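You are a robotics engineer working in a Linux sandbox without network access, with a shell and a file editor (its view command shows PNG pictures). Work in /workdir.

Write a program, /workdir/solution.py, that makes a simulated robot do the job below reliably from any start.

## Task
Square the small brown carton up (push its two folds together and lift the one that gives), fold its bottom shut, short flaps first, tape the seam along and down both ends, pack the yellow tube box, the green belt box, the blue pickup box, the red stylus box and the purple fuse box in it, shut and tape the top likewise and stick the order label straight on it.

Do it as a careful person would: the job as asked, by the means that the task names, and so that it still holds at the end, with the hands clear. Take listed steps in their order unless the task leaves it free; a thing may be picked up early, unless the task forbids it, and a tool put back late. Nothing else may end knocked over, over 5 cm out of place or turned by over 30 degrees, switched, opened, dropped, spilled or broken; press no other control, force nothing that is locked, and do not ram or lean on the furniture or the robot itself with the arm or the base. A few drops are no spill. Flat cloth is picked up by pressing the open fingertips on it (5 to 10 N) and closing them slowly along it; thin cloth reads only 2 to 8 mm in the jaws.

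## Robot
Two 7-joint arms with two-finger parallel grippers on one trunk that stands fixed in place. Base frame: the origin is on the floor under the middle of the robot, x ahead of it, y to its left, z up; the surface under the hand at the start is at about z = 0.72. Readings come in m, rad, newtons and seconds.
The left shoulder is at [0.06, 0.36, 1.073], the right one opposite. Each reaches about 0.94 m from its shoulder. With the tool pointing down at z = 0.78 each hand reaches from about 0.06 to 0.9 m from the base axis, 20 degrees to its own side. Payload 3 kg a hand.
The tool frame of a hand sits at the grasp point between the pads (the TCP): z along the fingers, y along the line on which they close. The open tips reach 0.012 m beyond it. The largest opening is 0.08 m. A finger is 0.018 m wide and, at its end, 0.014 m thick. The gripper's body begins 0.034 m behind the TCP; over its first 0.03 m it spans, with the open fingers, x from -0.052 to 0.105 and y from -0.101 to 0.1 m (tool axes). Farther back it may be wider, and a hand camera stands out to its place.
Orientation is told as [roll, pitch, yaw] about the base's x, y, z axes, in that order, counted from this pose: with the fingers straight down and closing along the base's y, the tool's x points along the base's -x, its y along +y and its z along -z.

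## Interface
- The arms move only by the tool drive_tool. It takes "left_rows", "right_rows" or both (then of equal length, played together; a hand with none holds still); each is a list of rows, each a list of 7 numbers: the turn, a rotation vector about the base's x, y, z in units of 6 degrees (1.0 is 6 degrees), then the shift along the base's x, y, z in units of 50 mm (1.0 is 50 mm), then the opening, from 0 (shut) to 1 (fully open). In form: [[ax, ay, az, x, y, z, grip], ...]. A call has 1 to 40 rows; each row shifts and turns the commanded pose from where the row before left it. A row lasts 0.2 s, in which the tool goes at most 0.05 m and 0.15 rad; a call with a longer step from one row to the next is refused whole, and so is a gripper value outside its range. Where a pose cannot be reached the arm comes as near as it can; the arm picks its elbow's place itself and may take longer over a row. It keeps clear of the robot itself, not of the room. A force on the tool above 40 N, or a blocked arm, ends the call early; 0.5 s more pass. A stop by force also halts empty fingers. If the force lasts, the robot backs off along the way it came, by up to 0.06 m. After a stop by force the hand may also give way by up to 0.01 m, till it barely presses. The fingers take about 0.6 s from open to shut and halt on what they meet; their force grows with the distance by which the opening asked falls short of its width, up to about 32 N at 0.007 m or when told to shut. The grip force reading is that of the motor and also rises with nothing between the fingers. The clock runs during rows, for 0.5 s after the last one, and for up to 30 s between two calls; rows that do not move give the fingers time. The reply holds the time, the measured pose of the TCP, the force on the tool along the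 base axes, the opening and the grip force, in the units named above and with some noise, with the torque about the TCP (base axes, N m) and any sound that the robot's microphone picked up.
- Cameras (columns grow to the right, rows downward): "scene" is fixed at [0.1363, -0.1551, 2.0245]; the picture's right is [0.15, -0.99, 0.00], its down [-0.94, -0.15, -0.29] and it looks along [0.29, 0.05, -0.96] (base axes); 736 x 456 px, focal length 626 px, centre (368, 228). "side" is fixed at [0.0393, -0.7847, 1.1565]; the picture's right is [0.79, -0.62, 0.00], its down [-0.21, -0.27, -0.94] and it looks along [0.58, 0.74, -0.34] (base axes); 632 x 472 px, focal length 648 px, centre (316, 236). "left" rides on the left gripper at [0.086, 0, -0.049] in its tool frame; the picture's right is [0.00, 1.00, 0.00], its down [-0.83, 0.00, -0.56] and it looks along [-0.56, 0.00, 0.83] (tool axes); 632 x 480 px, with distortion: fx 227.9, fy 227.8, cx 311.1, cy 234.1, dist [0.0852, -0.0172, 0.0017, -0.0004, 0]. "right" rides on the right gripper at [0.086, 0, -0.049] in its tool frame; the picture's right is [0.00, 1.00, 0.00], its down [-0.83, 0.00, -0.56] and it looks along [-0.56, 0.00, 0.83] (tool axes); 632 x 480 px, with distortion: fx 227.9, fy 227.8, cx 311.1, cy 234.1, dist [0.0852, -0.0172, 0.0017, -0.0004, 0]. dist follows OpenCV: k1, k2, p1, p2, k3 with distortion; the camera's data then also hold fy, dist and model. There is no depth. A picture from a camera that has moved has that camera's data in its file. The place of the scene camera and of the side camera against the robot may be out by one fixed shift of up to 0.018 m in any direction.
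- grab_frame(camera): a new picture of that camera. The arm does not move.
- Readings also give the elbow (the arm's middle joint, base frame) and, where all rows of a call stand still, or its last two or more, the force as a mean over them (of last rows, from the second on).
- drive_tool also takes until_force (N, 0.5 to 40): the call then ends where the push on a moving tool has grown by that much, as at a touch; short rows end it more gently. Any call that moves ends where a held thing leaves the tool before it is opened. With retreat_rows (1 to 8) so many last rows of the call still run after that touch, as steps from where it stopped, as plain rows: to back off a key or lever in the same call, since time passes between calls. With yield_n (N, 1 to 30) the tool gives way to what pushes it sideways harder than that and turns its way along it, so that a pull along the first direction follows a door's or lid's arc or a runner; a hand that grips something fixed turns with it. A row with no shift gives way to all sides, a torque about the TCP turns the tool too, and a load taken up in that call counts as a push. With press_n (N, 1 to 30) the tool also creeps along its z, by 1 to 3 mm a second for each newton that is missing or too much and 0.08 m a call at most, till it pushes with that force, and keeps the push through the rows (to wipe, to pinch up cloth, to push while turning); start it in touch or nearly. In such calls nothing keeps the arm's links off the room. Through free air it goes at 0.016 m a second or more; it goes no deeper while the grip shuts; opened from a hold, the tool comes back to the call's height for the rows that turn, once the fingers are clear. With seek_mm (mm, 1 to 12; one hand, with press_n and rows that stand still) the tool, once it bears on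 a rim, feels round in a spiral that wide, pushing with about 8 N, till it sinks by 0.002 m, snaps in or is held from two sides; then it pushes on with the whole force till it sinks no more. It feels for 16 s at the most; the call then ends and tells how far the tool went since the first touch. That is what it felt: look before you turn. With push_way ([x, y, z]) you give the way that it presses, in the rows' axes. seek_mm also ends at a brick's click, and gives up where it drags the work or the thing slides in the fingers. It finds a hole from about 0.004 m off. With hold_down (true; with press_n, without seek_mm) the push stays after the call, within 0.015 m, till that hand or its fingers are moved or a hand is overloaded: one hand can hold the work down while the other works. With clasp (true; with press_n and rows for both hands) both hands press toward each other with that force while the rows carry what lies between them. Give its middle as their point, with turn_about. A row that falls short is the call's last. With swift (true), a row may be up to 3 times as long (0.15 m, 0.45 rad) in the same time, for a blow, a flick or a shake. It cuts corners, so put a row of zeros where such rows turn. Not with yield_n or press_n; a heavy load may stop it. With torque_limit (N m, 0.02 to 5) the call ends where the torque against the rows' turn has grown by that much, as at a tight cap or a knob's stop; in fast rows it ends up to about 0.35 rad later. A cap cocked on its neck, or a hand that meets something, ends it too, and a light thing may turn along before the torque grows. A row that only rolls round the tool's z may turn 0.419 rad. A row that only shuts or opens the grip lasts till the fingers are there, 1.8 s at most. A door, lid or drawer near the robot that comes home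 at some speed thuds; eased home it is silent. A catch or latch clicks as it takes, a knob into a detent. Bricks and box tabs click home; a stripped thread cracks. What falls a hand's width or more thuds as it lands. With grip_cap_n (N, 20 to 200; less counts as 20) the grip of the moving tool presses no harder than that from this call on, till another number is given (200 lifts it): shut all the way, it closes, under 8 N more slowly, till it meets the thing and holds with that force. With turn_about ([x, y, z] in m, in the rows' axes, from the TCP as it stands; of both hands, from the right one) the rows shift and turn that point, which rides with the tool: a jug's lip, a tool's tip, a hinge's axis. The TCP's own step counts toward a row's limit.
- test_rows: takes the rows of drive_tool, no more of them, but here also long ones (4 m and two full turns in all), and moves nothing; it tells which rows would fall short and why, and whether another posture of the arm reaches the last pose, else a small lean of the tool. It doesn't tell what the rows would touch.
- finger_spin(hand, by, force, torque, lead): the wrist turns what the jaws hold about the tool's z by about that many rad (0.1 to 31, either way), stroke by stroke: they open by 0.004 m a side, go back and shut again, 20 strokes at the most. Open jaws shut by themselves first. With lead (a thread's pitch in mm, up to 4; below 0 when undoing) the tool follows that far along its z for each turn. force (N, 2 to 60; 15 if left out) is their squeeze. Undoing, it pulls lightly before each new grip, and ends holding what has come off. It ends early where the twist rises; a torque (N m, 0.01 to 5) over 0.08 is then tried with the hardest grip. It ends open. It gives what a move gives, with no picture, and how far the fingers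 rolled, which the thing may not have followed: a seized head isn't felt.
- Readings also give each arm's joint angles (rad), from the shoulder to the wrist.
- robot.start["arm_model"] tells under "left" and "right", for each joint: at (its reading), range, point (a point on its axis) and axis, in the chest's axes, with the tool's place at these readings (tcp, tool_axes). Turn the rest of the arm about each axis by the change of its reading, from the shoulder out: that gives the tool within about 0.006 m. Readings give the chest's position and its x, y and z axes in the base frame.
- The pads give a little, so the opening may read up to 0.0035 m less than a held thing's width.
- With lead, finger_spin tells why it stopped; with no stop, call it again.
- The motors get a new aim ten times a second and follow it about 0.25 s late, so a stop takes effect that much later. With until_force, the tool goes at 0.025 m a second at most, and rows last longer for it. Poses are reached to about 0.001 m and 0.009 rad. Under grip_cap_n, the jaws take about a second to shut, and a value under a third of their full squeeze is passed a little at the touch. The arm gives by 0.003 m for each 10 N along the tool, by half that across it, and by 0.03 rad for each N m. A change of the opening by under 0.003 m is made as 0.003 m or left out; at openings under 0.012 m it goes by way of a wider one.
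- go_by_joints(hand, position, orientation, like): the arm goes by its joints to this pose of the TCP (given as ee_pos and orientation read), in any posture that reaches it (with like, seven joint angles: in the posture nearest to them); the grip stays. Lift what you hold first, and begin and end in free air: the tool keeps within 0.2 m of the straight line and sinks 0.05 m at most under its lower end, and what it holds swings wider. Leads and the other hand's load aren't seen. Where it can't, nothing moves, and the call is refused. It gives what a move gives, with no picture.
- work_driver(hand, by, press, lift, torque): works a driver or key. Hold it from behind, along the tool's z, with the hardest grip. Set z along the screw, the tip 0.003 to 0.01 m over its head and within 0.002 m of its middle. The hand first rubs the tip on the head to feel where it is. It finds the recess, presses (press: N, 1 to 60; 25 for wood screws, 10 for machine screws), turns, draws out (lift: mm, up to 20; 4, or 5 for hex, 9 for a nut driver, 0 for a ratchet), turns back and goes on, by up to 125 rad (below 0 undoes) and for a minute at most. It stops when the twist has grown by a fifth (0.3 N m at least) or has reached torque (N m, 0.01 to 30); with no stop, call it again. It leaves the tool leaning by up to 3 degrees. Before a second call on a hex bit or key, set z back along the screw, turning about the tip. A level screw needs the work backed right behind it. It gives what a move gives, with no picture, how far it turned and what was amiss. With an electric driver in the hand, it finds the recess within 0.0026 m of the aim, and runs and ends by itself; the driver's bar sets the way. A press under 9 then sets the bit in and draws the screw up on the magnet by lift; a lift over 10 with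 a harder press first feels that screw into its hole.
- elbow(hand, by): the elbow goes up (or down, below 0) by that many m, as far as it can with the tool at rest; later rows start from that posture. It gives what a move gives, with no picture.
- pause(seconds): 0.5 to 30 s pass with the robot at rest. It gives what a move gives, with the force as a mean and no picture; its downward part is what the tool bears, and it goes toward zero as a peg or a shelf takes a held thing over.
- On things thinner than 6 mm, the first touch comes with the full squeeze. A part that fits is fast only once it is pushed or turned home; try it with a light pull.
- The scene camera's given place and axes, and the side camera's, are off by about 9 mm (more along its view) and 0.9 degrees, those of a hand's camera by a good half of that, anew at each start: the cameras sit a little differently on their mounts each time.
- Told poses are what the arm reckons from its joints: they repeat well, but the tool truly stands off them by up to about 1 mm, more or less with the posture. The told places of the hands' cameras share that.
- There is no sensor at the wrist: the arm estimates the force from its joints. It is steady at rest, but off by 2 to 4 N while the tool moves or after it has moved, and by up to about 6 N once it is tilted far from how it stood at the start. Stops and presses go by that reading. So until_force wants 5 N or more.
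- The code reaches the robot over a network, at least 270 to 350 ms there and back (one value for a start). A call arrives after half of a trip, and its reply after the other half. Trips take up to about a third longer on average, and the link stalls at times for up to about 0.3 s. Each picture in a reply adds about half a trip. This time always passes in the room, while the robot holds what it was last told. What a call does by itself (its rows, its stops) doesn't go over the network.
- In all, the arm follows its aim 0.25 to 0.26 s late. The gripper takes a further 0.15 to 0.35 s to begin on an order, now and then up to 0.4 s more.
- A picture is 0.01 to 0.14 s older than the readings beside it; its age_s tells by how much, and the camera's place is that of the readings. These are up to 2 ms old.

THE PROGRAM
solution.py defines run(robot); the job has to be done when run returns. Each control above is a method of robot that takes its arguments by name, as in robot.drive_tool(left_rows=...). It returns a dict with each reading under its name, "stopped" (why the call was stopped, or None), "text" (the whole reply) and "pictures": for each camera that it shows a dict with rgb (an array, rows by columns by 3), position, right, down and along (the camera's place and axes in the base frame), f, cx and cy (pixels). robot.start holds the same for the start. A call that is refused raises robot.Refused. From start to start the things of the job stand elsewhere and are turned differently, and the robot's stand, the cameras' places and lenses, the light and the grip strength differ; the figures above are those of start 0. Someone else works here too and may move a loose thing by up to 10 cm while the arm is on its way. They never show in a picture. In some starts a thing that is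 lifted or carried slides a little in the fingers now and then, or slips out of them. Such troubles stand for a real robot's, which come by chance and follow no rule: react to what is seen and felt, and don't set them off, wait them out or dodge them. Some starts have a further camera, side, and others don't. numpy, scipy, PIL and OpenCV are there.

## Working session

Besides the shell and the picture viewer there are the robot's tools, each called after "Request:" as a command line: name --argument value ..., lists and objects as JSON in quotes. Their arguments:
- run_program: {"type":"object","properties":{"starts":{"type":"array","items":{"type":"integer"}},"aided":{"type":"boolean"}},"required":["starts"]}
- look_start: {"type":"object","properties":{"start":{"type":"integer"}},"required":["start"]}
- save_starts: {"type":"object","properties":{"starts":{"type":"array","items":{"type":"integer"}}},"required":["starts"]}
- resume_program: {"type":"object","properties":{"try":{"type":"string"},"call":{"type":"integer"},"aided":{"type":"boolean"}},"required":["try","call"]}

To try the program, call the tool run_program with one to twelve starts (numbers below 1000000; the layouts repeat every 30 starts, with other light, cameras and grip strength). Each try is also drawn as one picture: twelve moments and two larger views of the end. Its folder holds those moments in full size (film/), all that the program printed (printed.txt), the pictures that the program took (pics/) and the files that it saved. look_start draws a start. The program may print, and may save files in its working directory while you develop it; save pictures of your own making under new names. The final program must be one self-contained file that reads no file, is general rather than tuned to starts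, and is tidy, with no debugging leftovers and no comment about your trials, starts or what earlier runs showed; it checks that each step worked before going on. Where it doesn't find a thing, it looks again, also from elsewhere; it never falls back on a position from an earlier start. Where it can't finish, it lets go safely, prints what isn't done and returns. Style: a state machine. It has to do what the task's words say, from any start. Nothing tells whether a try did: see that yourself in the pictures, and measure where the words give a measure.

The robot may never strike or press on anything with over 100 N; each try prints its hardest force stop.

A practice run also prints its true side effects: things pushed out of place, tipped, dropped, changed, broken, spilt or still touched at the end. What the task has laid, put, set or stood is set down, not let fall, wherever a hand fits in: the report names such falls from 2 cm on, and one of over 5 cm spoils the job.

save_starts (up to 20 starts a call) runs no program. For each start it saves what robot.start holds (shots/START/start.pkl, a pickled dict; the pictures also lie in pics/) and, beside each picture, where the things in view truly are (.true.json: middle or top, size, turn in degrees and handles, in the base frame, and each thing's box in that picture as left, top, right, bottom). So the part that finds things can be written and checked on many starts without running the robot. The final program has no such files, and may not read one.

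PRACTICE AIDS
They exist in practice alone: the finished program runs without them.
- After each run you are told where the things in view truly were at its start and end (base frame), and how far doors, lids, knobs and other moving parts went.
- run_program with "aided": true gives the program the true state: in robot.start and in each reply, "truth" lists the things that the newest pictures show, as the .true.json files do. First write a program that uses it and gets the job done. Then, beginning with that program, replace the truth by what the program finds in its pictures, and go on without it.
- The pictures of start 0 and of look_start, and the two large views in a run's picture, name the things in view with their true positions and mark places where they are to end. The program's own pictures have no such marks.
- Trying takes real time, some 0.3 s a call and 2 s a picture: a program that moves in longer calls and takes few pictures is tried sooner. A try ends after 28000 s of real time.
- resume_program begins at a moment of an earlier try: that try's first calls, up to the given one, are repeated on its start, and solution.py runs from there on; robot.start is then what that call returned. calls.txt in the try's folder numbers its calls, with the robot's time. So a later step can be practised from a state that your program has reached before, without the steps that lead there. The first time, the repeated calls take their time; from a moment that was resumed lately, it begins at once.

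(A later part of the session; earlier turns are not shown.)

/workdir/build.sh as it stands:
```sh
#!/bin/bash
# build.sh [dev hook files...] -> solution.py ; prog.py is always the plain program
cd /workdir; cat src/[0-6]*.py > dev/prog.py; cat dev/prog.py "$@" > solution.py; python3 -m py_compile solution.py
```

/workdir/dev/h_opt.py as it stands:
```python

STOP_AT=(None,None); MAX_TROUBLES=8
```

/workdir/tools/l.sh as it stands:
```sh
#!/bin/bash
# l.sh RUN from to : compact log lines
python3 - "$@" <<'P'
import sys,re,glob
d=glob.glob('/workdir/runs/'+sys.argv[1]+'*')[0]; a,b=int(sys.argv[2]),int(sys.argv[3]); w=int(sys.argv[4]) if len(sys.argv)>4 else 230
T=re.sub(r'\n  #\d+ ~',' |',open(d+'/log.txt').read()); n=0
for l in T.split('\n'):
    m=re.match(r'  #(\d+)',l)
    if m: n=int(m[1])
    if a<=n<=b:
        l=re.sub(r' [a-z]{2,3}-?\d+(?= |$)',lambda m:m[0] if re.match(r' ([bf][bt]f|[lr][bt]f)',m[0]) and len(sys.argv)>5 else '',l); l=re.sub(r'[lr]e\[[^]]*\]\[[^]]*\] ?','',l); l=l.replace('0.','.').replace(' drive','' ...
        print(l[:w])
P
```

```bash
cd /workdir; tools/l.sh 102_ 0 400 130
```

```text
 #24 t65 l[.5991,.0816,1.0299]F[0,-1,1]w.0801 C[.635,-.082,.732]y-90t0 | G0
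 #25 t67 go_by l[.599,.0806,1.0295]F[0,0,0]w.0801 C[.635,-.082,.732]y-90t0
BOX [.87 .067 .737]
GRIP None
 #28 t76 l[.8739,.0669,.7853]F[4,0,0]w.0 C[.635,-.082,.732]y-90t0 | G0
 #29 t79 l[.8735,.0668,.7682]F[1,-1,2]w.0 stopped in row 11 (left hand): the force on the tool changed by as much as was asked; th
 #30 t84 l[.789,.0974,.8873]F[1,0,0]w.0 C[.635,-.083,.732]y-90t0 | G0
 #31 t90 l[.5988,.082,1.027]F[1,2,1]w.0799 C[.635,-.083,.732]y-90t0 | G0
BOX [.843 .074 .742]
 #34 t96 l[.8074,.0777,.8471]F[2,1,1]w.0517 C[.635,-.083,.732]y-90t0 | G0
 #36 t98 l[.8061,.077,.9482]F[0,-1,0]w.0517 C[.635,-.083,.732]y-90t0 | G0
 #38 t101 l[.8137,.1253,.8395]F[1,0,1]w.0568 C[.635,-.083,.732]y-90t0 | G0
GRIP Grip(quarter_turns=0, depth=.009, offset=np.float64(.028500000000000004), pitch=-18, roll=-10, yaw=13, lean=(.0, .0, .0))
 #41 t104 l[.826,.1094,.7806]F[3,-1,1]w.0568 C[.635,-.083,.732]y-90t0 | G0
 #42 t107 l[.8357,.1043,.7595]F[2,-2,1]w.0568 stopped in row 8 (left hand): the force on the tool changed by as much as was asked;
 #43 t110 l[.8351,.1043,1.0608]F[4,-1,-2]w.0669 C[.635,-.083,.732]y-90t0 | G0
 #44 t112 r[.6351,-.2995,1.0597]F[-1,0,0]w.0801 C[.635,-.083,.732]y-90t0 | G0
[0] assess t=112 lying .635 -.150 y.2 s87 [0 0 0 0]
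 #45 t115 l[.6342,-.0002,.981]F[3,-1,1]w.0799 r[.6356,-.2998,.9803]F[0,1,1]w.0801 C[.635,-.083,.732]y-90t0 | G0
 #46 t117 go_by l[.6351,-.0002,.9802]F[3,1,-1]w.0799 C[.635,-.083,.732]y-90t0
 #49 t121 l[.5973,.0803,1.0308]F[2,0,-1]w.0799 C[.635,-.083,.732]y-90t0 | G0
 #50 t123 go_by l[.5987,.0806,1.0301]F[1,1,-2]w.0799 C[.635,-.083,.732]y-90t0
BOX [.849 .073 .737]
GRIP None
 #53 t131 l[.856,.0696,.7828]F[1,-1,2]w.0 C[.635,-.083,.732]y-90t0 | G0
 #54 t134 l[.8567,.0699,.7676]F[2,0,0]w.0 stopped in row 11 (left hand): the force on the tool changed by as much as was asked; th
 #55 t138 l[.7708,.1005,.8887]F[3,-2,1]w.0 C[.635,-.082,.732]y-90t0 | G0
 #56 t144 l[.599,.0806,1.0315]F[2,0,0]w.0801 C[.635,-.082,.732]y-90t0 | G0
BOX [.842 .078 .742]
 #59 t149 l[.8193,.1207,.8428]F[2,1,1]w.057 C[.635,-.082,.732]y-90t0 | G0
 #61 t151 l[.8196,.1214,.9499]F[1,-2,-1]w.057 C[.635,-.082,.732]y-90t0 | G0
 #63 t154 l[.8128,.1317,.8373]F[2,-2,0]w.057 C[.635,-.082,.732]y-90t0 | G0
GRIP Grip(quarter_turns=0, depth=.009, offset=np.float64(.028500000000000004), pitch=-18, roll=-10, yaw=13, lean=(.0, .0, .0))
 #66 t157 l[.8281,.1169,.7817]F[1,-2,1]w.057 C[.635,-.082,.732]y-90t0 | G0
 #67 t159 l[.8356,.1085,.7541]F[3,-3,0]w.057 C[.635,-.082,.732]y-90t0 | G0
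 #68 t162 l[.8382,.1106,.7577]F[7,0,6]w.0334 C[.635,-.083,.732]y-90t0 | G0
 #69 t164 l[.8351,.1087,.9308]F[2,-1,2]w.033 C[.635,-.083,.732]y-90t0 | G0
 #70 t166 l[.6839,.2933,.9313]F[2,-1,1]w.033 C[.635,-.083,.732]y-90t0 | G0
 #71 t168 l[.6838,.2936,.7791]F[0,0,-1]w.033 C[.635,-.083,.732]y-90t0 | G0
 #72 t171 l[.6837,.2934,.7577]F[3,-1,2]w.033 C[.635,-.083,.732]y-90t0 | G0
 #73 t174 l[.6828,.3025,.9604]F[2,-1,0]w.0429 C[.635,-.083,.732]y-90t0 | G0
 #74 t177 l[.5979,.0804,1.0301]F[2,2,0]w.0799 C[.635,-.083,.732]y-90t0 | G0
BOX [.682 .257 .737]
END t=177 grip .2
```

```bash
cd /workdir; export OMP_NUM_THREADS=1; ./build.sh; python3 dev/mock.py 2 | tail -3; awk 'length>100' dev/prog.py; rm -rf src_102; cp -r src src_102; ./build.sh dev/h_log.py dev/h_cmp.py dev/h_opt.py
```

```text
Not done: square the carton up; fold its bottom shut; tape its bottom; pack the boxes; fold its top shut; tape its top; put the tape gun back; stick the label on.
251.49999999999994 67 {'survey': 1, 'clear': 1, 'assess': 7, 'square': 7}
1 9 ["Giving up: 'square' did not succeed.", 'Not done: square the carton up; fold its bottom shut; tape its bottom; pack the boxes; fold its top shut; tape its top; put the tape gun back; stick the label on.']
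```

Request:
run_program --starts '[4020,4021,4022,4023,4024,4025,4026,4027,4028,4029,4044,4048]' --aided true

```text
start 4020: the program ran to its end; ended at 656 s after 244 calls; force stops 0; side effects: none; picture: runs/103_start4020/film.png
truly, at the start (base frame, m): small brown carton middle [0.528, -0.084, 0.732], turned -90.0 degrees; yellow tube box middle [0.679, 0.102, 0.747], turned -90.0 degrees; small brown carton inside top [0.491, -0.084, 0.801], turned -90.0 degrees; green belt box middle [0.599, 0.103, 0.741], turned -90.0 degrees; blue pickup box middle [0.514, 0.148, 0.747], turned -90.0 degrees; red stylus box middle [0.513, 0.068, 0.743], turned -90.0 degrees; purple fuse box middle [0.434, 0.104, 0.741], turned -90.0 degrees; order label middle [0.614, -0.41, 0.805], turned -90.0 degrees; small brown carton back wall middle [0.527, -0.219, 0.74], turned to 178.0 degrees (shut 90.0, open 0.0); small brown carton back top flap middle [0.604, -0.22, 0.74], turned to 0.0 degrees (shut 90.0, open 0.0); small brown carton back bottom flap middle [0.449, -0.219, 0.74], turned to 0.0 degrees (shut 90.0, open 0.0); label feeder middle [0.652, -0.41, 0.767], turned -90.0 degrees; packing job board middle [0.552, -0.202, 0.725], turned -90.0 degrees; red tape gun middle [0.552, -0.537, 0.759], turned 180.0 degrees; small brown carton front top flap middle [0.605, -0.085, 0.732], turned to 0.0 degrees (shut 90.0, open 0.0); small brown carton front bottom flap middle [0.45, -0.084, 0.732], turned to 0.0 degrees (shut 90.0, open 0.0)
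truly, at the end (base frame, m): small brown carton middle [0.525, -0.184, 0.775], turned -158.0 degrees; yellow tube box middle [0.539, -0.095, 0.754], turned 22.0 degrees; small brown carton inside top [0.499, -0.12, 0.738], turned -158.0 degrees; green belt box middle [0.537, -0.097, 0.782], turned 22.0 degrees; blue pickup box middle [0.44, -0.14, 0.754], turned -158.0 degrees; red stylus box middle [0.489, -0.139, 0.746], turned 111.0 degrees; purple fuse box middle [0.441, -0.139, 0.782], turned -159.0 degrees; order label middle [0.483, -0.086, 0.821], turned -68.0 degrees; small brown carton front top flap middle [0.512, -0.152, 0.818], turned to 90.3 degrees (shut 90.0, open 0.0); small brown carton back top flap middle [0.48, -0.09, 0.818], turned to 90.3 degrees (shut 90.0, open 0.0); small brown carton back wall middle [0.467, -0.058, 0.775], turned to 92.9 degrees (shut 90.0, open 0.0); small brown carton left top flap middle [0.559, -0.097, 0.814], turned to 89.9 degrees (shut 90.0, open 0.0); small brown carton right top flap middle [0.433, -0.145, 0.814], turned to 89.9 degrees (shut 90.0, open 0.0); packing job board middle [0.552, -0.202, 0.725], turned -90.0 degrees; small brown carton right wall middle [0.402, -0.159, 0.775], turned to 87.1 degrees (shut 90.0, open 0.0); small brown carton left wall middle [0.59, -0.082, 0.775], turned to 87.1 degrees (shut 90.0, open 0.0)
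truly, parts that move: small brown carton back wall turns from 90 (shut) to 0 (open) degrees: 178 at the start, 89.4 to 178 on the way, 92.9 at the end; small brown carton back top flap turns from 90 (shut) to 0 (open) degrees: 0 at the start, -100 to 90.3 on the way, 90.3 at the end; small brown carton back bottom flap turns from 90 (shut) to 0 (open) degrees: 0 at the start, -1.5 to 90.3 on the way, 90 at the end; small brown carton front top flap turns from 90 (shut) to 0 (open) degrees: 0 at the start, -99.9 to 90.4 on the way, 90.3 at the end; small brown carton front bottom flap turns from 90 (shut) to 0 (open) degrees: 0 at the start, -0.4 to 90.4 on the way, 90.1 at the end; small brown carton left bottom flap turns from 90 (shut) to 0 (open) degrees: 0 at the start, 0 to 90 on the way, 89.7 at the end; small brown carton left wall turns from 90 (shut) to 0 (open) degrees: 2 at the start, 2 to 90.6 on the way, 87.1 at the end; small brown carton left top flap turns from 90 (shut) to 0 (open) degrees: 0 at the start, 0 to 90 on the way, 89.9 at the end
The carton is packed, taped and labelled.

start 4021: the program ran to its end; ended at 645 s after 256 calls; force stops 0; side effects: none; picture: runs/103_start4021/film.png
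truly, at the start (base frame, m): small brown carton middle [0.635, 0.118, 0.732], turned -90.0 degrees; yellow tube box middle [0.857, 0.286, 0.742], turned 63.0 degrees; small brown carton inside top [0.598, 0.117, 0.801], turned -90.0 degrees; green belt box middle [0.705, 0.305, 0.741], turned -90.0 degrees; blue pickup box middle [0.538, 0.398, 0.745], turned 97.0 degrees; red stylus box middle [0.62, 0.27, 0.743], turned -90.0 degrees; purple fuse box middle [0.562, 0.3, 0.741], turned -116.0 degrees; order label middle [0.723, -0.208, 0.805], turned -90.0 degrees; small brown carton back bottom flap middle [0.557, -0.017, 0.74], turned to 0.0 degrees (shut 90.0, open 0.0); small brown carton right bottom flap middle [0.561, -0.05, 0.734], turned to -0.0 degrees (shut 90.0, open 0.0); small brown carton left bottom flap middle [0.561, 0.15, 0.738], turned to 0.0 degrees (shut 90.0, open 0.0); small brown carton back wall middle [0.635, -0.017, 0.74], turned to 178.0 degrees (shut 90.0, open 0.0); small brown carton front bottom flap middle [0.557, 0.118, 0.732], turned to 0.0 degrees (shut 90.0, open 0.0); small brown carton right wall middle [0.635, -0.05, 0.734], turned to 2.0 degrees (shut 90.0, open 0.0); small brown carton left wall middle [0.635, 0.15, 0.738], turned to 2.0 degrees (shut 90.0, open 0.0); packing job board middle [0.66, 0.0, 0.725], turned -90.0 degrees
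truly, at the end (base frame, m): small brown carton middle [0.61, -0.05, 0.775], turned 180.0 degrees; yellow tube box middle [0.656, 0.026, 0.754], turned 180.0 degrees; small brown carton inside top [0.611, 0.019, 0.738], turned 180.0 degrees; green belt box middle [0.656, 0.027, 0.782], turned 0.0 degrees; blue pickup box middle [0.551, 0.024, 0.754], turned -1.0 degrees; red stylus box middle [0.597, 0.005, 0.746], turned 90.0 degrees; purple fuse box middle [0.551, 0.024, 0.782], turned 179.0 degrees; order label middle [0.608, 0.054, 0.82], turned -90.0 degrees; small brown carton back top flap middle [0.604, 0.054, 0.818], turned to 90.3 degrees (shut 90.0, open 0.0); small brown carton front top flap middle [0.61, -0.016, 0.818], turned to 90.3 degrees (shut 90.0, open 0.0); small brown carton back wall middle [0.604, 0.088, 0.775], turned to 92.7 degrees (shut 90.0, open 0.0); small brown carton left top flap middle [0.675, 0.018, 0.814], turned to 90.0 degrees (shut 90.0, open 0.0); small brown carton right top flap middle [0.54, 0.021, 0.814], turned to 90.0 degrees (shut 90.0, open 0.0); small brown carton left wall middle [0.709, 0.019, 0.775], turned to 87.3 degrees (shut 90.0, open 0.0); small brown carton right wall middle [0.506, 0.019, 0.775], turned to 87.3 degrees (shut 90.0, open 0.0); label feeder middle [0.761, -0.208, 0.767], turned -90.0 degrees
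truly, parts that move: small brown carton back bottom flap turns from 90 (shut) to 0 (open) degrees: 0 at the start, -1.5 to 90.3 on the way, 90 at the end; small brown carton right bottom flap turns from 90 (shut) to 0 (open) degrees: -0 at the start, -0 to 90.1 on the way, 89.7 at the end; small brown carton left bottom flap turns from 90 (shut) to 0 (open) degrees: 0 at the start, 0 to 90 on the way, 89.7 at the end; small brown carton back wall turns from 90 (shut) to 0 (open) degrees: 178 at the start, 89.7 to 178 on the way, 92.7 at the end; small brown carton front bottom flap turns from 90 (shut) to 0 (open) degrees: 0 at the start, 0 to 90.4 on the way, 90 at the end; small brown carton right wall turns from 90 (shut) to 0 (open) degrees: 2 at the start, 2 to 90.3 on the way, 87.3 at the end; small brown carton left wall turns from 90 (shut) to 0 (open) degrees: 2 at the start, 2 to 90.3 on the way, 87.3 at the end; small brown carton left top flap turns from 90 (shut) to 0 (open) degrees: 0 at the start, 0 to 91.1 on the way, 90 at the end
The carton is packed, taped and labelled.

start 4022: the program ran to its end; ended at 664 s after 257 calls; force stops 0; side effects: none; picture: runs/103_start4022/film.png
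truly, at the start (base frame, m): small brown carton middle [0.635, 0.068, 0.732], turned -90.0 degrees; yellow tube box middle [0.785, 0.255, 0.747], turned -90.0 degrees; small brown carton inside top [0.598, 0.067, 0.801], turned -90.0 degrees; green belt box middle [0.705, 0.255, 0.741], turned -90.0 degrees; blue pickup box middle [0.698, 0.353, 0.744], turned -65.0 degrees; red stylus box middle [0.774, 0.062, 0.743], turned -176.0 degrees; purple fuse box middle [0.539, 0.242, 0.741], turned -132.0 degrees; order label middle [0.723, -0.258, 0.805], turned -90.0 degrees; small brown carton back bottom flap middle [0.557, -0.067, 0.74], turned to 0.0 degrees (shut 90.0, open 0.0); small brown carton right bottom flap middle [0.561, -0.1, 0.734], turned to -0.0 degrees (shut 90.0, open 0.0); small brown carton back wall middle [0.635, -0.067, 0.74], turned to 178.0 degrees (shut 90.0, open 0.0); small brown carton right wall middle [0.635, -0.1, 0.734], turned to 2.0 degrees (shut 90.0, open 0.0); packing job board middle [0.66, -0.05, 0.725], turned -90.0 degrees; small brown carton front bottom flap middle [0.557, 0.068, 0.732], turned to 0.0 degrees (shut 90.0, open 0.0); small brown carton back top flap middle [0.713, -0.067, 0.74], turned to 0.0 degrees (shut 90.0, open 0.0); small brown carton right top flap middle [0.709, -0.1, 0.734], turned to -0.0 degrees (shut 90.0, open 0.0)
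truly, at the end (base frame, m): small brown carton middle [0.614, -0.102, 0.775], turned -178.0 degrees; yellow tube box middle [0.655, -0.023, 0.754], turned 2.0 degrees; small brown carton inside top [0.611, -0.032, 0.738], turned -178.0 degrees; green belt box middle [0.654, -0.021, 0.782], turned 2.0 degrees; blue pickup box middle [0.55, -0.03, 0.754], turned -178.0 degrees; red stylus box middle [0.595, -0.045, 0.746], turned -88.0 degrees; purple fuse box middle [0.55, -0.029, 0.782], turned -178.0 degrees; order label middle [0.606, 0.003, 0.82], turned -88.0 degrees; small brown carton back top flap middle [0.604, 0.002, 0.818], turned to 90.3 degrees (shut 90.0, open 0.0); small brown carton front top flap middle [0.613, -0.067, 0.818], turned to 90.3 degrees (shut 90.0, open 0.0); small brown carton back wall middle [0.602, 0.037, 0.775], turned to 92.8 degrees (shut 90.0, open 0.0); small brown carton right top flap middle [0.541, -0.034, 0.814], turned to 90.0 degrees (shut 90.0, open 0.0); small brown carton left top flap middle [0.676, -0.031, 0.814], turned to 89.9 degrees (shut 90.0, open 0.0); label feeder middle [0.761, -0.258, 0.767], turned -90.0 degrees; small brown carton left wall middle [0.71, -0.028, 0.775], turned to 87.2 degrees (shut 90.0, open 0.0); small brown carton right wall middle [0.506, -0.036, 0.775], turned to 87.2 degrees (shut 90.0, open 0.0)
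truly, parts that move: small brown carton back bottom flap turns from 90 (shut) to 0 (open) degrees: 0 at the start, -1.5 to 90.3 on the way, 90 at the end; small brown carton right bottom flap turns from 90 (shut) to 0 (open) degrees: -0 at the start, -0 to 90.1 on the way, 89.7 at the end; small brown carton back wall turns from 90 (shut) to 0 (open) degrees: 178 at the start, 89.5 to 178 on the way, 92.8 at the end; small brown carton right wall turns from 90 (shut) to 0 (open) degrees: 2 at the start, 2 to 90.5 on the way, 87.2 at the end; small brown carton front bottom flap turns from 90 (shut) to 0 (open) degrees: 0 at the start, 0 to 90.4 on the way, 90 at the end; small brown carton back top flap turns from 90 (shut) to 0 (open) degrees: 0 at the start, -100.9 to 90.3 on the way, 90.3 at the end; small brown carton right top flap turns from 90 (shut) to 0 (open) degrees: -0 at the start, -0 to 90.7 on the way, 90 at the end; small brown carton left bottom flap turns from 90 (shut) to 0 (open) degrees: 0 at the start, 0 to 90 on the way, 89.7 at the end
The carton is packed, taped and labelled.

start 4023: the program ran to its end; ended at 707 s after 263 calls; force stops 0; side effects: none; picture: runs/103_start4023/film.png
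truly, at the start (base frame, m): small brown carton middle [0.435, 0.068, 0.732], turned -90.0 degrees; yellow tube box middle [0.585, 0.255, 0.747], turned -90.0 degrees; small brown carton inside top [0.398, 0.067, 0.801], turned -90.0 degrees; green belt box middle [0.505, 0.255, 0.741], turned -90.0 degrees; blue pickup box middle [0.366, 0.329, 0.747], turned 95.0 degrees; red stylus box middle [0.651, 0.192, 0.733], turned 96.0 degrees; purple fuse box middle [0.34, 0.255, 0.741], turned -90.0 degrees; order label middle [0.523, -0.258, 0.805], turned -90.0 degrees; small brown carton back top flap middle [0.513, -0.067, 0.74], turned to 0.0 degrees (shut 90.0, open 0.0); small brown carton back wall middle [0.435, -0.067, 0.74], turned to 178.0 degrees (shut 90.0, open 0.0); packing job board middle [0.46, -0.05, 0.725], turned -90.0 degrees; small brown carton back bottom flap middle [0.357, -0.067, 0.74], turned to 0.0 degrees (shut 90.0, open 0.0); small brown carton front top flap middle [0.513, 0.068, 0.732], turned to 0.0 degrees (shut 90.0, open 0.0); small brown carton right bottom flap middle [0.361, -0.1, 0.734], turned to -0.0 degrees (shut 90.0, open 0.0); small brown carton left top flap middle [0.509, 0.1, 0.738], turned to 0.0 degrees (shut 90.0, open 0.0); small brown carton left wall middle [0.435, 0.1, 0.738], turned to 2.0 degrees (shut 90.0, open 0.0)
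truly, at the end (base frame, m): small brown carton middle [0.443, -0.063, 0.775], turned -145.0 degrees; yellow tube box middle [0.437, 0.025, 0.754], turned 35.0 degrees; small brown carton inside top [0.404, -0.006, 0.738], turned -145.0 degrees; green belt box middle [0.438, 0.027, 0.782], turned 35.0 degrees; blue pickup box middle [0.354, -0.038, 0.754], turned 34.0 degrees; red stylus box middle [0.4, -0.025, 0.746], turned -55.0 degrees; purple fuse box middle [0.352, -0.037, 0.782], turned -147.0 degrees; order label middle [0.38, 0.022, 0.82], turned -55.0 degrees; small brown carton back top flap middle [0.379, 0.02, 0.818], turned to 90.3 degrees (shut 90.0, open 0.0); small brown carton front top flap middle [0.424, -0.034, 0.818], turned to 90.3 degrees (shut 90.0, open 0.0); small brown carton back wall middle [0.36, 0.048, 0.775], turned to 92.5 degrees (shut 90.0, open 0.0); small brown carton left top flap middle [0.458, 0.03, 0.814], turned to 90.0 degrees (shut 90.0, open 0.0); small brown carton right top flap middle [0.345, -0.045, 0.814], turned to 90.0 degrees (shut 90.0, open 0.0); label feeder middle [0.561, -0.258, 0.767], turned -90.0 degrees; small brown carton left wall middle [0.485, 0.051, 0.775], turned to 87.5 degrees (shut 90.0, open 0.0); small brown carton right wall middle [0.318, -0.065, 0.775], turned to 87.5 degrees (shut 90.0, open 0.0)
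truly, parts that move: small brown carton back top flap turns from 90 (shut) to 0 (open) degrees: 0 at the start, -100.1 to 90.3 on the way, 90.3 at the end; small brown carton back wall turns from 90 (shut) to 0 (open) degrees: 178 at the start, 88.3 to 178 on the way, 92.5 at the end; small brown carton back bottom flap turns from 90 (shut) to 0 (open) degrees: 0 at the start, -1.5 to 90.3 on the way, 90 at the end; small brown carton front top flap turns from 90 (shut) to 0 (open) degrees: 0 at the start, -100.6 to 90.4 on the way, 90.3 at the end; small brown carton right bottom flap turns from 90 (shut) to 0 (open) degrees: -0 at the start, -0 to 90.3 on the way, 89.7 at the end; small brown carton left top flap turns from 90 (shut) to 0 (open) degrees: 0 at the start, 0 to 90.5 on the way, 90 at the end; small brown carton left wall turns from 90 (shut) to 0 (open) degrees: 2 at the start, 2 to 91.7 on the way, 87.5 at the end; small brown carton left bottom flap turns from 90 (shut) to 0 (open) degrees: 0 at the start, 0 to 90.1 on the way, 89.7 at the end
The carton is packed, taped and labelled.

start 4024: the program ran to its end; ended at 738 s after 296 calls; force stops 0; side effects: none; picture: runs/103_start4024/film.png
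truly, at the start (base frame, m): small brown carton middle [0.602, -0.055, 0.732], turned -91.0 degrees; yellow tube box middle [0.735, 0.155, 0.747], turned -90.0 degrees; small brown carton inside top [0.565, -0.054, 0.801], turned -91.0 degrees; green belt box middle [0.655, 0.155, 0.741], turned -90.0 degrees; blue pickup box middle [0.614, 0.253, 0.744], turned -42.0 degrees; red stylus box middle [0.501, 0.077, 0.743], turned 102.0 degrees; purple fuse box middle [0.514, 0.135, 0.741], turned -13.0 degrees; order label middle [0.673, -0.358, 0.805], turned -90.0 degrees; small brown carton back top flap middle [0.678, -0.19, 0.74], turned to 0.0 degrees (shut 90.0, open 0.0); small brown carton back wall middle [0.6, -0.189, 0.74], turned to 178.0 degrees (shut 90.0, open 0.0); label feeder middle [0.711, -0.358, 0.767], turned -90.0 degrees; packing job board middle [0.61, -0.15, 0.725], turned -90.0 degrees; small brown carton back bottom flap middle [0.523, -0.188, 0.74], turned to 0.0 degrees (shut 90.0, open 0.0); carton leaflet middle [0.883, -0.15, 0.853], turned -90.0 degrees; small brown carton right bottom flap middle [0.526, -0.221, 0.734], turned to -0.0 degrees (shut 90.0, open 0.0); small brown carton front top flap middle [0.68, -0.056, 0.732], turned to 0.0 degrees (shut 90.0, open 0.0)
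truly, at the end (base frame, m): small brown carton middle [0.572, -0.135, 0.775], turned -170.0 degrees; yellow tube box middle [0.604, -0.052, 0.754], turned 9.0 degrees; small brown carton inside top [0.56, -0.067, 0.738], turned -170.0 degrees; green belt box middle [0.602, -0.052, 0.782], turned 10.0 degrees; blue pickup box middle [0.498, -0.074, 0.754], turned -170.0 degrees; red stylus box middle [0.544, -0.082, 0.746], turned -81.0 degrees; purple fuse box middle [0.5, -0.073, 0.782], turned -170.0 degrees; order label middle [0.549, -0.033, 0.82], turned -80.0 degrees; small brown carton back top flap middle [0.548, -0.033, 0.818], turned to 90.3 degrees (shut 90.0, open 0.0); small brown carton front top flap middle [0.566, -0.101, 0.818], turned to 90.3 degrees (shut 90.0, open 0.0); small brown carton back wall middle [0.542, 0.001, 0.775], turned to 92.8 degrees (shut 90.0, open 0.0); small brown carton right top flap middle [0.49, -0.077, 0.814], turned to 90.0 degrees (shut 90.0, open 0.0); small brown carton left top flap middle [0.624, -0.057, 0.814], turned to 89.9 degrees (shut 90.0, open 0.0); packing job board middle [0.61, -0.15, 0.725], turned -90.0 degrees; small brown carton left wall middle [0.657, -0.05, 0.775], turned to 87.2 degrees (shut 90.0, open 0.0); small brown carton right wall middle [0.457, -0.084, 0.775], turned to 87.2 degrees (shut 90.0, open 0.0)
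truly, parts that move: small brown carton back top flap turns from 90 (shut) to 0 (open) degrees: 0 at the start, -100.6 to 90.3 on the way, 90.3 at the end; small brown carton back wall turns from 90 (shut) to 0 (open) degrees: 178 at the start, 89.5 to 178 on the way, 92.8 at the end; small brown carton back bottom flap turns from 90 (shut) to 0 (open) degrees: 0 at the start, -1.5 to 90.3 on the way, 90 at the end; small brown carton right bottom flap turns from 90 (shut) to 0 (open) degrees: -0 at the start, -0 to 90.7 on the way, 89.7 at the end; small brown carton front top flap turns from 90 (shut) to 0 (open) degrees: 0 at the start, -100.5 to 90.4 on the way, 90.3 at the end; small brown carton left bottom flap turns from 90 (shut) to 0 (open) degrees: 0 at the start, 0 to 90.4 on the way, 89.7 at the end; small brown carton front bottom flap turns from 90 (shut) to 0 (open) degrees: 0 at the start, 0 to 90.4 on the way, 90.1 at the end; small brown carton left wall turns from 90 (shut) to 0 (open) degrees: 2 at the start, 2 to 90.5 on the way, 87.2 at the end
In 'pack': the purple fuse box is not between the fingers
The carton is packed, taped and labelled.

start 4025: the program ran to its end; ended at 763 s after 302 calls; force stops 0; side effects: none; picture: runs/103_start4025/film.png
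truly, at the start (base frame, m): small brown carton middle [0.635, 0.018, 0.732], turned -90.0 degrees; yellow tube box middle [0.79, 0.027, 0.747], turned 74.0 degrees; small brown carton inside top [0.598, 0.017, 0.801], turned -90.0 degrees; green belt box middle [0.705, 0.205, 0.741], turned -90.0 degrees; blue pickup box middle [0.62, 0.25, 0.747], turned -90.0 degrees; red stylus box middle [0.62, 0.17, 0.743], turned -90.0 degrees; purple fuse box middle [0.54, 0.205, 0.741], turned -90.0 degrees; order label middle [0.723, -0.308, 0.805], turned -90.0 degrees; small brown carton back bottom flap middle [0.557, -0.117, 0.74], turned to 0.0 degrees (shut 90.0, open 0.0); small brown carton right bottom flap middle [0.561, -0.15, 0.734], turned to -0.0 degrees (shut 90.0, open 0.0); small brown carton back wall middle [0.635, -0.117, 0.74], turned to 178.0 degrees (shut 90.0, open 0.0); small brown carton front bottom flap middle [0.557, 0.018, 0.732], turned to 0.0 degrees (shut 90.0, open 0.0); packing job board middle [0.66, -0.1, 0.725], turned -90.0 degrees; small brown carton left bottom flap middle [0.561, 0.05, 0.738], turned to 0.0 degrees (shut 90.0, open 0.0); small brown carton back top flap middle [0.713, -0.117, 0.74], turned to 0.0 degrees (shut 90.0, open 0.0); small brown carton left wall middle [0.635, 0.05, 0.738], turned to 2.0 degrees (shut 90.0, open 0.0)
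truly, at the end (base frame, m): small brown carton middle [0.606, -0.11, 0.775], turned 179.0 degrees; yellow tube box middle [0.653, -0.034, 0.754], turned -180.0 degrees; small brown carton inside top [0.607, -0.041, 0.738], turned 179.0 degrees; green belt box middle [0.653, -0.033, 0.782], turned -1.0 degrees; blue pickup box middle [0.547, -0.035, 0.754], turned 178.0 degrees; red stylus box middle [0.592, -0.053, 0.747], turned 88.0 degrees; purple fuse box middle [0.547, -0.033, 0.782], turned 178.0 degrees; order label middle [0.604, -0.006, 0.82], turned -91.0 degrees; small brown carton back top flap middle [0.601, -0.005, 0.818], turned to 90.3 degrees (shut 90.0, open 0.0); small brown carton front top flap middle [0.607, -0.075, 0.818], turned to 90.3 degrees (shut 90.0, open 0.0); small brown carton back wall middle [0.601, 0.029, 0.775], turned to 92.8 degrees (shut 90.0, open 0.0); small brown carton right top flap middle [0.536, -0.038, 0.814], turned to 90.0 degrees (shut 90.0, open 0.0); small brown carton left top flap middle [0.671, -0.043, 0.814], turned to 90.0 degrees (shut 90.0, open 0.0); small brown carton left wall middle [0.706, -0.041, 0.775], turned to 87.2 degrees (shut 90.0, open 0.0); small brown carton right wall middle [0.502, -0.039, 0.775], turned to 87.2 degrees (shut 90.0, open 0.0); small brown carton back bottom flap middle [0.601, -0.006, 0.732], turned to 89.8 degrees (shut 90.0, open 0.0)
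truly, parts that move: small brown carton back bottom flap turns from 90 (shut) to 0 (open) degrees: 0 at the start, -1.5 to 90.4 on the way, 89.8 at the end; small brown carton right bottom flap turns from 90 (shut) to 0 (open) degrees: -0 at the start, -0 to 90.2 on the way, 89.6 at the end; small brown carton back wall turns from 90 (shut) to 0 (open) degrees: 178 at the start, 88.1 to 178 on the way, 92.8 at the end; small brown carton front bottom flap turns from 90 (shut) to 0 (open) degrees: 0 at the start, -0.1 to 90.3 on the way, 89.8 at the end; small brown carton left bottom flap turns from 90 (shut) to 0 (open) degrees: 0 at the start, 0 to 90.3 on the way, 89.6 at the end; small brown carton back top flap turns from 90 (shut) to 0 (open) degrees: 0 at the start, -100.2 to 90.3 on the way, 90.3 at the end; small brown carton left wall turns from 90 (shut) to 0 (open) degrees: 2 at the start, 2 to 91.9 on the way, 87.2 at the end; small brown carton left top flap turns from 90 (shut) to 0 (open) degrees: 0 at the start, 0 to 91.3 on the way, 90 at the end
The tape is not complete; laying another strip.
The carton is packed, taped and labelled.

start 4026: the program ran to its end; ended at 366 s after 160 calls; force stops 0; side effects: none; picture: runs/103_start4026/film.png
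truly, at the start (base frame, m): small brown carton middle [0.635, -0.082, 0.732], turned -90.0 degrees; yellow tube box middle [0.854, 0.085, 0.742], turned 112.0 degrees; small brown carton inside top [0.598, -0.083, 0.801], turned -90.0 degrees; green belt box middle [0.705, 0.105, 0.741], turned -90.0 degrees; blue pickup box middle [0.819, 0.2, 0.745], turned 20.0 degrees; red stylus box middle [0.62, 0.07, 0.743], turned -90.0 degrees; purple fuse box middle [0.554, 0.093, 0.741], turned 40.0 degrees; order label middle [0.723, -0.408, 0.805], turned -90.0 degrees; small brown carton back wall middle [0.635, -0.217, 0.74], turned to 178.0 degrees (shut 90.0, open 0.0); small brown carton back bottom flap middle [0.557, -0.217, 0.74], turned to 0.0 degrees (shut 90.0, open 0.0); small brown carton right bottom flap middle [0.561, -0.25, 0.734], turned to -0.0 degrees (shut 90.0, open 0.0); small brown carton back top flap middle [0.713, -0.217, 0.74], turned to 0.0 degrees (shut 90.0, open 0.0); packing job board middle [0.66, -0.2, 0.725], turned -90.0 degrees; label feeder middle [0.761, -0.408, 0.767], turned -90.0 degrees; small brown carton front bottom flap middle [0.557, -0.082, 0.732], turned to 0.0 degrees (shut 90.0, open 0.0); small brown carton left wall middle [0.635, -0.05, 0.738], turned to 2.0 degrees (shut 90.0, open 0.0)
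truly, at the end (base frame, m): small brown carton middle [0.611, -0.19, 0.775], turned 179.0 degrees; yellow tube box middle [0.921, 0.107, 0.737], turned 114.0 degrees; small brown carton inside top [0.612, -0.121, 0.738], turned 179.0 degrees; green belt box middle [0.705, 0.105, 0.741], turned -90.0 degrees; blue pickup box middle [0.819, 0.201, 0.745], turned 20.0 degrees; red stylus box middle [0.62, 0.07, 0.743], turned -90.0 degrees; purple fuse box middle [0.554, 0.093, 0.741], turned 40.0 degrees; order label middle [0.723, -0.408, 0.805], turned -90.0 degrees; small brown carton back top flap middle [0.607, -0.017, 0.823], turned to -82.3 degrees (shut 90.0, open 0.0); small brown carton front top flap middle [0.611, -0.224, 0.823], turned to -81.9 degrees (shut 90.0, open 0.0); small brown carton right top flap middle [0.507, -0.12, 0.849], turned to 0.3 degrees (shut 90.0, open 0.0); small brown carton left top flap middle [0.711, -0.121, 0.849], turned to 0.0 degrees (shut 90.0, open 0.0); small brown carton back wall middle [0.606, -0.051, 0.775], turned to 92.9 degrees (shut 90.0, open 0.0); label feeder middle [0.761, -0.408, 0.767], turned -90.0 degrees; small brown carton right wall middle [0.507, -0.119, 0.775], turned to 87.1 degrees (shut 90.0, open 0.0); small brown carton left wall middle [0.711, -0.121, 0.775], turned to 87.1 degrees (shut 90.0, open 0.0)
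truly, parts that move: small brown carton back wall turns from 90 (shut) to 0 (open) degrees: 178 at the start, 89.2 to 178 on the way, 92.9 at the end; small brown carton back bottom flap turns from 90 (shut) to 0 (open) degrees: 0 at the start, -1.5 to 90.3 on the way, 90.3 at the end; small brown carton right bottom flap turns from 90 (shut) to 0 (open) degrees: -0 at the start, -0 to 90.5 on the way, 90 at the end; small brown carton back top flap turns from 90 (shut) to 0 (open) degrees: 0 at the start, -100.3 to 2.1 on the way, -82.3 at the end; small brown carton front bottom flap turns from 90 (shut) to 0 (open) degrees: 0 at the start, 0 to 90.4 on the way, 90.3 at the end; small brown carton left wall turns from 90 (shut) to 0 (open) degrees: 2 at the start, 2 to 90.8 on the way, 87.1 at the end; small brown carton left bottom flap turns from 90 (shut) to 0 (open) degrees: 0 at the start, 0 to 90 on the way, 89.9 at the end; small brown carton left top flap turns from 90 (shut) to 0 (open) degrees: 0 at the start, 0 to 0 on the way, 0 at the end
In 'pack': there is no way to take the yellow tube box
In 'pack': there is no way to take the yellow tube box
In 'pack': there is no way to take the yellow tube box
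In 'pack': there is no way to take the yellow tube box
In 'pack': there is no way to take the yellow tube box
In 'pack': there is no way to take the yellow tube box
In 'pack': there is no way to take the yellow tube box
In 'pack': there is no way to take the yellow tube box
stop at pack there is no way to take the yellow tube box

start 4027: the program ran to its end; ended at 713 s after 259 calls; force stops 0; side effects: none; picture: runs/103_start4027/film.png
truly, at the start (base frame, m): small brown carton middle [0.432, 0.067, 0.732], turned -90.0 degrees; yellow tube box middle [0.583, 0.253, 0.747], turned -90.0 degrees; small brown carton inside top [0.395, 0.067, 0.801], turned -90.0 degrees; green belt box middle [0.503, 0.254, 0.741], turned -90.0 degrees; blue pickup box middle [0.37, 0.354, 0.744], turned 102.0 degrees; red stylus box middle [0.418, 0.219, 0.743], turned -90.0 degrees; purple fuse box middle [0.351, 0.231, 0.741], turned -52.0 degrees; order label middle [0.519, -0.259, 0.805], turned -90.0 degrees; carton leaflet middle [0.733, -0.05, 0.853], turned -90.0 degrees; label feeder middle [0.557, -0.259, 0.767], turned -90.0 degrees; small brown carton back top flap middle [0.51, -0.069, 0.74], turned to 0.0 degrees (shut 90.0, open 0.0); small brown carton right top flap middle [0.506, -0.101, 0.734], turned to -0.0 degrees (shut 90.0, open 0.0); small brown carton back wall middle [0.432, -0.068, 0.74], turned to 178.0 degrees (shut 90.0, open 0.0); small brown carton right wall middle [0.432, -0.101, 0.734], turned to 2.0 degrees (shut 90.0, open 0.0); packing job board middle [0.457, -0.051, 0.725], turned -90.0 degrees; small brown carton front top flap middle [0.51, 0.066, 0.732], turned to 0.0 degrees (shut 90.0, open 0.0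)
truly, at the end (base frame, m): small brown carton middle [0.438, -0.069, 0.775], turned -145.0 degrees; yellow tube box middle [0.431, 0.02, 0.754], turned 35.0 degrees; small brown carton inside top [0.398, -0.012, 0.738], turned -145.0 degrees; green belt box middle [0.431, 0.02, 0.782], turned 35.0 degrees; blue pickup box middle [0.346, -0.044, 0.754], turned 34.0 degrees; red stylus box middle [0.393, -0.032, 0.746], turned 124.0 degrees; purple fuse box middle [0.345, -0.043, 0.782], turned -146.0 degrees; order label middle [0.374, 0.017, 0.82], turned -55.0 degrees; small brown carton front top flap middle [0.418, -0.04, 0.818], turned to 90.3 degrees (shut 90.0, open 0.0); small brown carton back top flap middle [0.373, 0.013, 0.818], turned to 90.3 degrees (shut 90.0, open 0.0); small brown carton back wall middle [0.353, 0.042, 0.775], turned to 92.9 degrees (shut 90.0, open 0.0); small brown carton left top flap middle [0.452, 0.024, 0.814], turned to 90.0 degrees (shut 90.0, open 0.0); small brown carton right top flap middle [0.339, -0.051, 0.814], turned to 90.0 degrees (shut 90.0, open 0.0); label feeder middle [0.557, -0.26, 0.767], turned -90.0 degrees; small brown carton left wall middle [0.479, 0.045, 0.775], turned to 87.1 degrees (shut 90.0, open 0.0); small brown carton right wall middle [0.312, -0.072, 0.775], turned to 87.1 degrees (shut 90.0, open 0.0)
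truly, parts that move: small brown carton back top flap turns from 90 (shut) to 0 (open) degrees: 0 at the start, -101.1 to 90.3 on the way, 90.3 at the end; small brown carton right top flap turns from 90 (shut) to 0 (open) degrees: -0 at the start, -0 to 91.1 on the way, 90 at the end; small brown carton back wall turns from 90 (shut) to 0 (open) degrees: 178 at the start, 89.1 to 178 on the way, 92.9 at the end; small brown carton right wall turns from 90 (shut) to 0 (open) degrees: 2 at the start, 2 to 90.9 on the way, 87.1 at the end; small brown carton front top flap turns from 90 (shut) to 0 (open) degrees: 0 at the start, -100.4 to 90.4 on the way, 90.3 at the end; small brown carton left wall turns from 90 (shut) to 0 (open) degrees: 2 at the start, 2 to 90.9 on the way, 87.1 at the end; small brown carton left top flap turns from 90 (shut) to 0 (open) degrees: 0 at the start, 0 to 91.4 on the way, 90 at the end; small brown carton left bottom flap turns from 90 (shut) to 0 (open) degrees: 0 at the start, 0 to 90.1 on the way, 89.7 at the end
The carton is packed, taped and labelled.

start 4028: the program ran to its end; ended at 724 s after 295 calls; force stops 0; side effects: none; picture: runs/103_start4028/film.png
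truly, at the start (base frame, m): small brown carton middle [0.575, 0.065, 0.732], turned -90.0 degrees; yellow tube box middle [0.799, 0.231, 0.742], turned -114.0 degrees; small brown carton inside top [0.538, 0.065, 0.801], turned -90.0 degrees; green belt box middle [0.646, 0.252, 0.741], turned -90.0 degrees; blue pickup box middle [0.502, 0.283, 0.747], turned -66.0 degrees; red stylus box middle [0.722, 0.056, 0.743], turned -55.0 degrees; purple fuse box middle [0.496, 0.207, 0.741], turned -49.0 degrees; order label middle [0.662, -0.261, 0.805], turned -90.0 degrees; small brown carton back bottom flap middle [0.497, -0.07, 0.74], turned to 0.0 degrees (shut 90.0, open 0.0); small brown carton right bottom flap middle [0.501, -0.103, 0.734], turned to -0.0 degrees (shut 90.0, open 0.0); small brown carton back wall middle [0.575, -0.07, 0.74], turned to 178.0 degrees (shut 90.0, open 0.0); small brown carton right wall middle [0.575, -0.103, 0.734], turned to 2.0 degrees (shut 90.0, open 0.0); small brown carton right top flap middle [0.648, -0.103, 0.734], turned to -0.0 degrees (shut 90.0, open 0.0); packing job board middle [0.6, -0.053, 0.725], turned -90.0 degrees; small brown carton back top flap middle [0.652, -0.071, 0.74], turned to 0.0 degrees (shut 90.0, open 0.0); label feeder middle [0.7, -0.261, 0.767], turned -90.0 degrees
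truly, at the end (base frame, m): small brown carton middle [0.564, -0.082, 0.775], turned -168.0 degrees; yellow tube box middle [0.591, -0.001, 0.754], turned 11.0 degrees; small brown carton inside top [0.55, -0.015, 0.738], turned -168.0 degrees; green belt box middle [0.593, -0.002, 0.782], turned 11.0 degrees; blue pickup box middle [0.491, -0.024, 0.754], turned -170.0 degrees; red stylus box middle [0.538, -0.033, 0.746], turned 100.0 degrees; purple fuse box middle [0.489, -0.025, 0.782], turned -169.0 degrees; order label middle [0.54, 0.019, 0.82], turned -79.0 degrees; small brown carton back top flap middle [0.537, 0.018, 0.818], turned to 90.3 degrees (shut 90.0, open 0.0); small brown carton front top flap middle [0.557, -0.049, 0.818], turned to 90.3 degrees (shut 90.0, open 0.0); small brown carton back wall middle [0.53, 0.052, 0.775], turned to 92.9 degrees (shut 90.0, open 0.0); small brown carton right top flap middle [0.481, -0.027, 0.814], turned to 90.0 degrees (shut 90.0, open 0.0); small brown carton left top flap middle [0.613, -0.003, 0.814], turned to 90.0 degrees (shut 90.0, open 0.0); label feeder middle [0.7, -0.262, 0.767], turned -90.0 degrees; small brown carton left wall middle [0.647, 0.005, 0.775], turned to 87.1 degrees (shut 90.0, open 0.0); small brown carton right wall middle [0.447, -0.036, 0.775], turned to 87.1 degrees (shut 90.0, open 0.0)
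truly, parts that move: small brown carton back bottom flap turns from 90 (shut) to 0 (open) degrees: 0 at the start, -1.5 to 90.3 on the way, 90 at the end; small brown carton right bottom flap turns from 90 (shut) to 0 (open) degrees: -0 at the start, -0 to 90.4 on the way, 89.7 at the end; small brown carton back wall turns from 90 (shut) to 0 (open) degrees: 178 at the start, 89 to 178 on the way, 92.9 at the end; small brown carton right wall turns from 90 (shut) to 0 (open) degrees: 2 at the start, 2 to 91 on the way, 87.1 at the end; small brown carton right top flap turns from 90 (shut) to 0 (open) degrees: -0 at the start, -0 to 90 on the way, 90 at the end; small brown carton back top flap turns from 90 (shut) to 0 (open) degrees: 0 at the start, -100.6 to 90.3 on the way, 90.3 at the end; small brown carton left bottom flap turns from 90 (shut) to 0 (open) degrees: 0 at the start, 0 to 90 on the way, 89.7 at the end; small brown carton front bottom flap turns from 90 (shut) to 0 (open) degrees: 0 at the start, 0 to 90.4 on the way, 90.1 at the end
In 'pack': stopped in row 6 (left hand): the held thing left the tool; the commanded pose is now the measured one
The carton is packed, taped and labelled.

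start 4029: the program ran to its end; ended at 748 s after 277 calls; force stops 1, the hardest at 40 N; side effects: none; picture: runs/103_start4029/film.png
truly, at the start (base frame, m): small brown carton middle [0.535, -0.082, 0.732], turned -90.0 degrees; yellow tube box middle [0.685, 0.105, 0.747], turned -90.0 degrees; small brown carton inside top [0.498, -0.083, 0.801], turned -90.0 degrees; green belt box middle [0.767, 0.079, 0.736], turned 135.0 degrees; blue pickup box middle [0.504, 0.203, 0.744], turned -12.0 degrees; red stylus box middle [0.691, -0.089, 0.743], turned -75.0 degrees; purple fuse box middle [0.44, 0.105, 0.741], turned -90.0 degrees; order label middle [0.623, -0.408, 0.805], turned -90.0 degrees; small brown carton back wall middle [0.535, -0.217, 0.74], turned to 178.0 degrees (shut 90.0, open 0.0); small brown carton back bottom flap middle [0.457, -0.217, 0.74], turned to 0.0 degrees (shut 90.0, open 0.0); small brown carton right wall middle [0.535, -0.25, 0.734], turned to 2.0 degrees (shut 90.0, open 0.0); small brown carton right bottom flap middle [0.461, -0.25, 0.734], turned to -0.0 degrees (shut 90.0, open 0.0); small brown carton back top flap middle [0.613, -0.217, 0.74], turned to 0.0 degrees (shut 90.0, open 0.0); packing job board middle [0.56, -0.2, 0.725], turned -90.0 degrees; small brown carton right top flap middle [0.609, -0.25, 0.734], turned to -0.0 degrees (shut 90.0, open 0.0); small brown carton front bottom flap middle [0.457, -0.082, 0.732], turned to 0.0 degrees (shut 90.0, open 0.0)
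truly, at the end (base frame, m): small brown carton middle [0.534, -0.185, 0.775], turned -161.0 degrees; yellow tube box middle [0.551, -0.1, 0.754], turned 19.0 degrees; small brown carton inside top [0.511, -0.119, 0.738], turned -161.0 degrees; green belt box middle [0.552, -0.098, 0.782], turned -161.0 degrees; blue pickup box middle [0.444, -0.137, 0.754], turned -74.0 degrees; red stylus box middle [0.498, -0.139, 0.746], turned -72.0 degrees; purple fuse box middle [0.452, -0.136, 0.782], turned -161.0 degrees; order label middle [0.498, -0.087, 0.82], turned -71.0 degrees; small brown carton back top flap middle [0.494, -0.089, 0.818], turned to 90.3 degrees (shut 90.0, open 0.0); small brown carton front top flap middle [0.523, -0.152, 0.818], turned to 90.3 degrees (shut 90.0, open 0.0); small brown carton back wall middle [0.482, -0.056, 0.775], turned to 92.9 degrees (shut 90.0, open 0.0); small brown carton right top flap middle [0.444, -0.141, 0.814], turned to 90.0 degrees (shut 90.0, open 0.0); small brown carton left top flap middle [0.572, -0.099, 0.814], turned to 90.0 degrees (shut 90.0, open 0.0); packing job board middle [0.56, -0.2, 0.725], turned -90.0 degrees; small brown carton left wall middle [0.604, -0.086, 0.775], turned to 87.1 degrees (shut 90.0, open 0.0); small brown carton right wall middle [0.412, -0.154, 0.775], turned to 87.1 degrees (shut 90.0, open 0.0)
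truly, parts that move: small brown carton back wall turns from 90 (shut) to 0 (open) degrees: 178 at the start, 88.8 to 178 on the way, 92.9 at the end; small brown carton back bottom flap turns from 90 (shut) to 0 (open) degrees: 0 at the start, -1.5 to 90.3 on the way, 90 at the end; small brown carton right wall turns from 90 (shut) to 0 (open) degrees: 2 at the start, 2 to 91.2 on the way, 87.1 at the end; small brown carton right bottom flap turns from 90 (shut) to 0 (open) degrees: -0 at the start, -0 to 90.4 on the way, 89.7 at the end; small brown carton back top flap turns from 90 (shut) to 0 (open) degrees: 0 at the start, -100.6 to 90.3 on the way, 90.3 at the end; small brown carton right top flap turns from 90 (shut) to 0 (open) degrees: -0 at the start, -0 to 90 on the way, 90 at the end; small brown carton front bottom flap turns from 90 (shut) to 0 (open) degrees: 0 at the start, 0 to 90.4 on the way, 90.1 at the end; small brown carton left bottom flap turns from 90 (shut) to 0 (open) degrees: 0 at the start, 0 to 90.1 on the way, 89.7 at the end
In 'square': stopped in row 10 (right hand): the force on the tool passed its limit at 40 N (the readings are from after the stop); the commanded pose is now the measured one
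The carton is packed, taped and labelled.

start 4044: the program ran to its end; ended at 861 s after 370 calls; force stops 0; side effects: none; picture: runs/103_start4044/film.png
truly, at the start (base frame, m): small brown carton middle [0.635, 0.018, 0.732], turned -90.0 degrees; yellow tube box middle [0.785, 0.205, 0.747], turned -90.0 degrees; small brown carton inside top [0.598, 0.017, 0.801], turned -90.0 degrees; green belt box middle [0.705, 0.205, 0.741], turned -90.0 degrees; blue pickup box middle [0.807, 0.302, 0.744], turned 14.0 degrees; red stylus box middle [0.777, 0.012, 0.743], turned 10.0 degrees; purple fuse box middle [0.564, 0.176, 0.741], turned -50.0 degrees; order label middle [0.723, -0.308, 0.805], turned -90.0 degrees; small brown carton left bottom flap middle [0.561, 0.05, 0.738], turned to 0.0 degrees (shut 90.0, open 0.0); small brown carton back bottom flap middle [0.557, -0.117, 0.74], turned to 0.0 degrees (shut 90.0, open 0.0); small brown carton back wall middle [0.635, -0.117, 0.74], turned to 178.0 degrees (shut 90.0, open 0.0); small brown carton right bottom flap middle [0.561, -0.15, 0.734], turned to -0.0 degrees (shut 90.0, open 0.0); small brown carton front bottom flap middle [0.557, 0.018, 0.732], turned to 0.0 degrees (shut 90.0, open 0.0); small brown carton left wall middle [0.635, 0.05, 0.738], turned to 2.0 degrees (shut 90.0, open 0.0); small brown carton back top flap middle [0.713, -0.117, 0.74], turned to 0.0 degrees (shut 90.0, open 0.0); packing job board middle [0.66, -0.1, 0.725], turned -90.0 degrees
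truly, at the end (base frame, m): small brown carton middle [0.616, -0.102, 0.775], turned -179.0 degrees; yellow tube box middle [0.661, -0.025, 0.754], turned 1.0 degrees; small brown carton inside top [0.614, -0.033, 0.738], turned -179.0 degrees; green belt box middle [0.658, -0.024, 0.782], turned 1.0 degrees; blue pickup box middle [0.554, -0.031, 0.754], turned -89.0 degrees; red stylus box middle [0.6, -0.047, 0.747], turned -89.0 degrees; purple fuse box middle [0.553, -0.029, 0.782], turned -179.0 degrees; order label middle [0.608, 0.003, 0.82], turned -89.0 degrees; small brown carton front top flap middle [0.615, -0.068, 0.818], turned to 90.3 degrees (shut 90.0, open 0.0); small brown carton back top flap middle [0.607, 0.002, 0.818], turned to 90.3 degrees (shut 90.0, open 0.0); small brown carton back wall middle [0.606, 0.036, 0.775], turned to 92.9 degrees (shut 90.0, open 0.0); small brown carton left top flap middle [0.678, -0.033, 0.814], turned to 89.9 degrees (shut 90.0, open 0.0); small brown carton right top flap middle [0.543, -0.033, 0.814], turned to 89.9 degrees (shut 90.0, open 0.0); small brown carton left wall middle [0.713, -0.03, 0.775], turned to 87.1 degrees (shut 90.0, open 0.0); small brown carton right wall middle [0.509, -0.035, 0.775], turned to 87.1 degrees (shut 90.0, open 0.0); packing job board middle [0.66, -0.1, 0.725], turned -90.0 degrees
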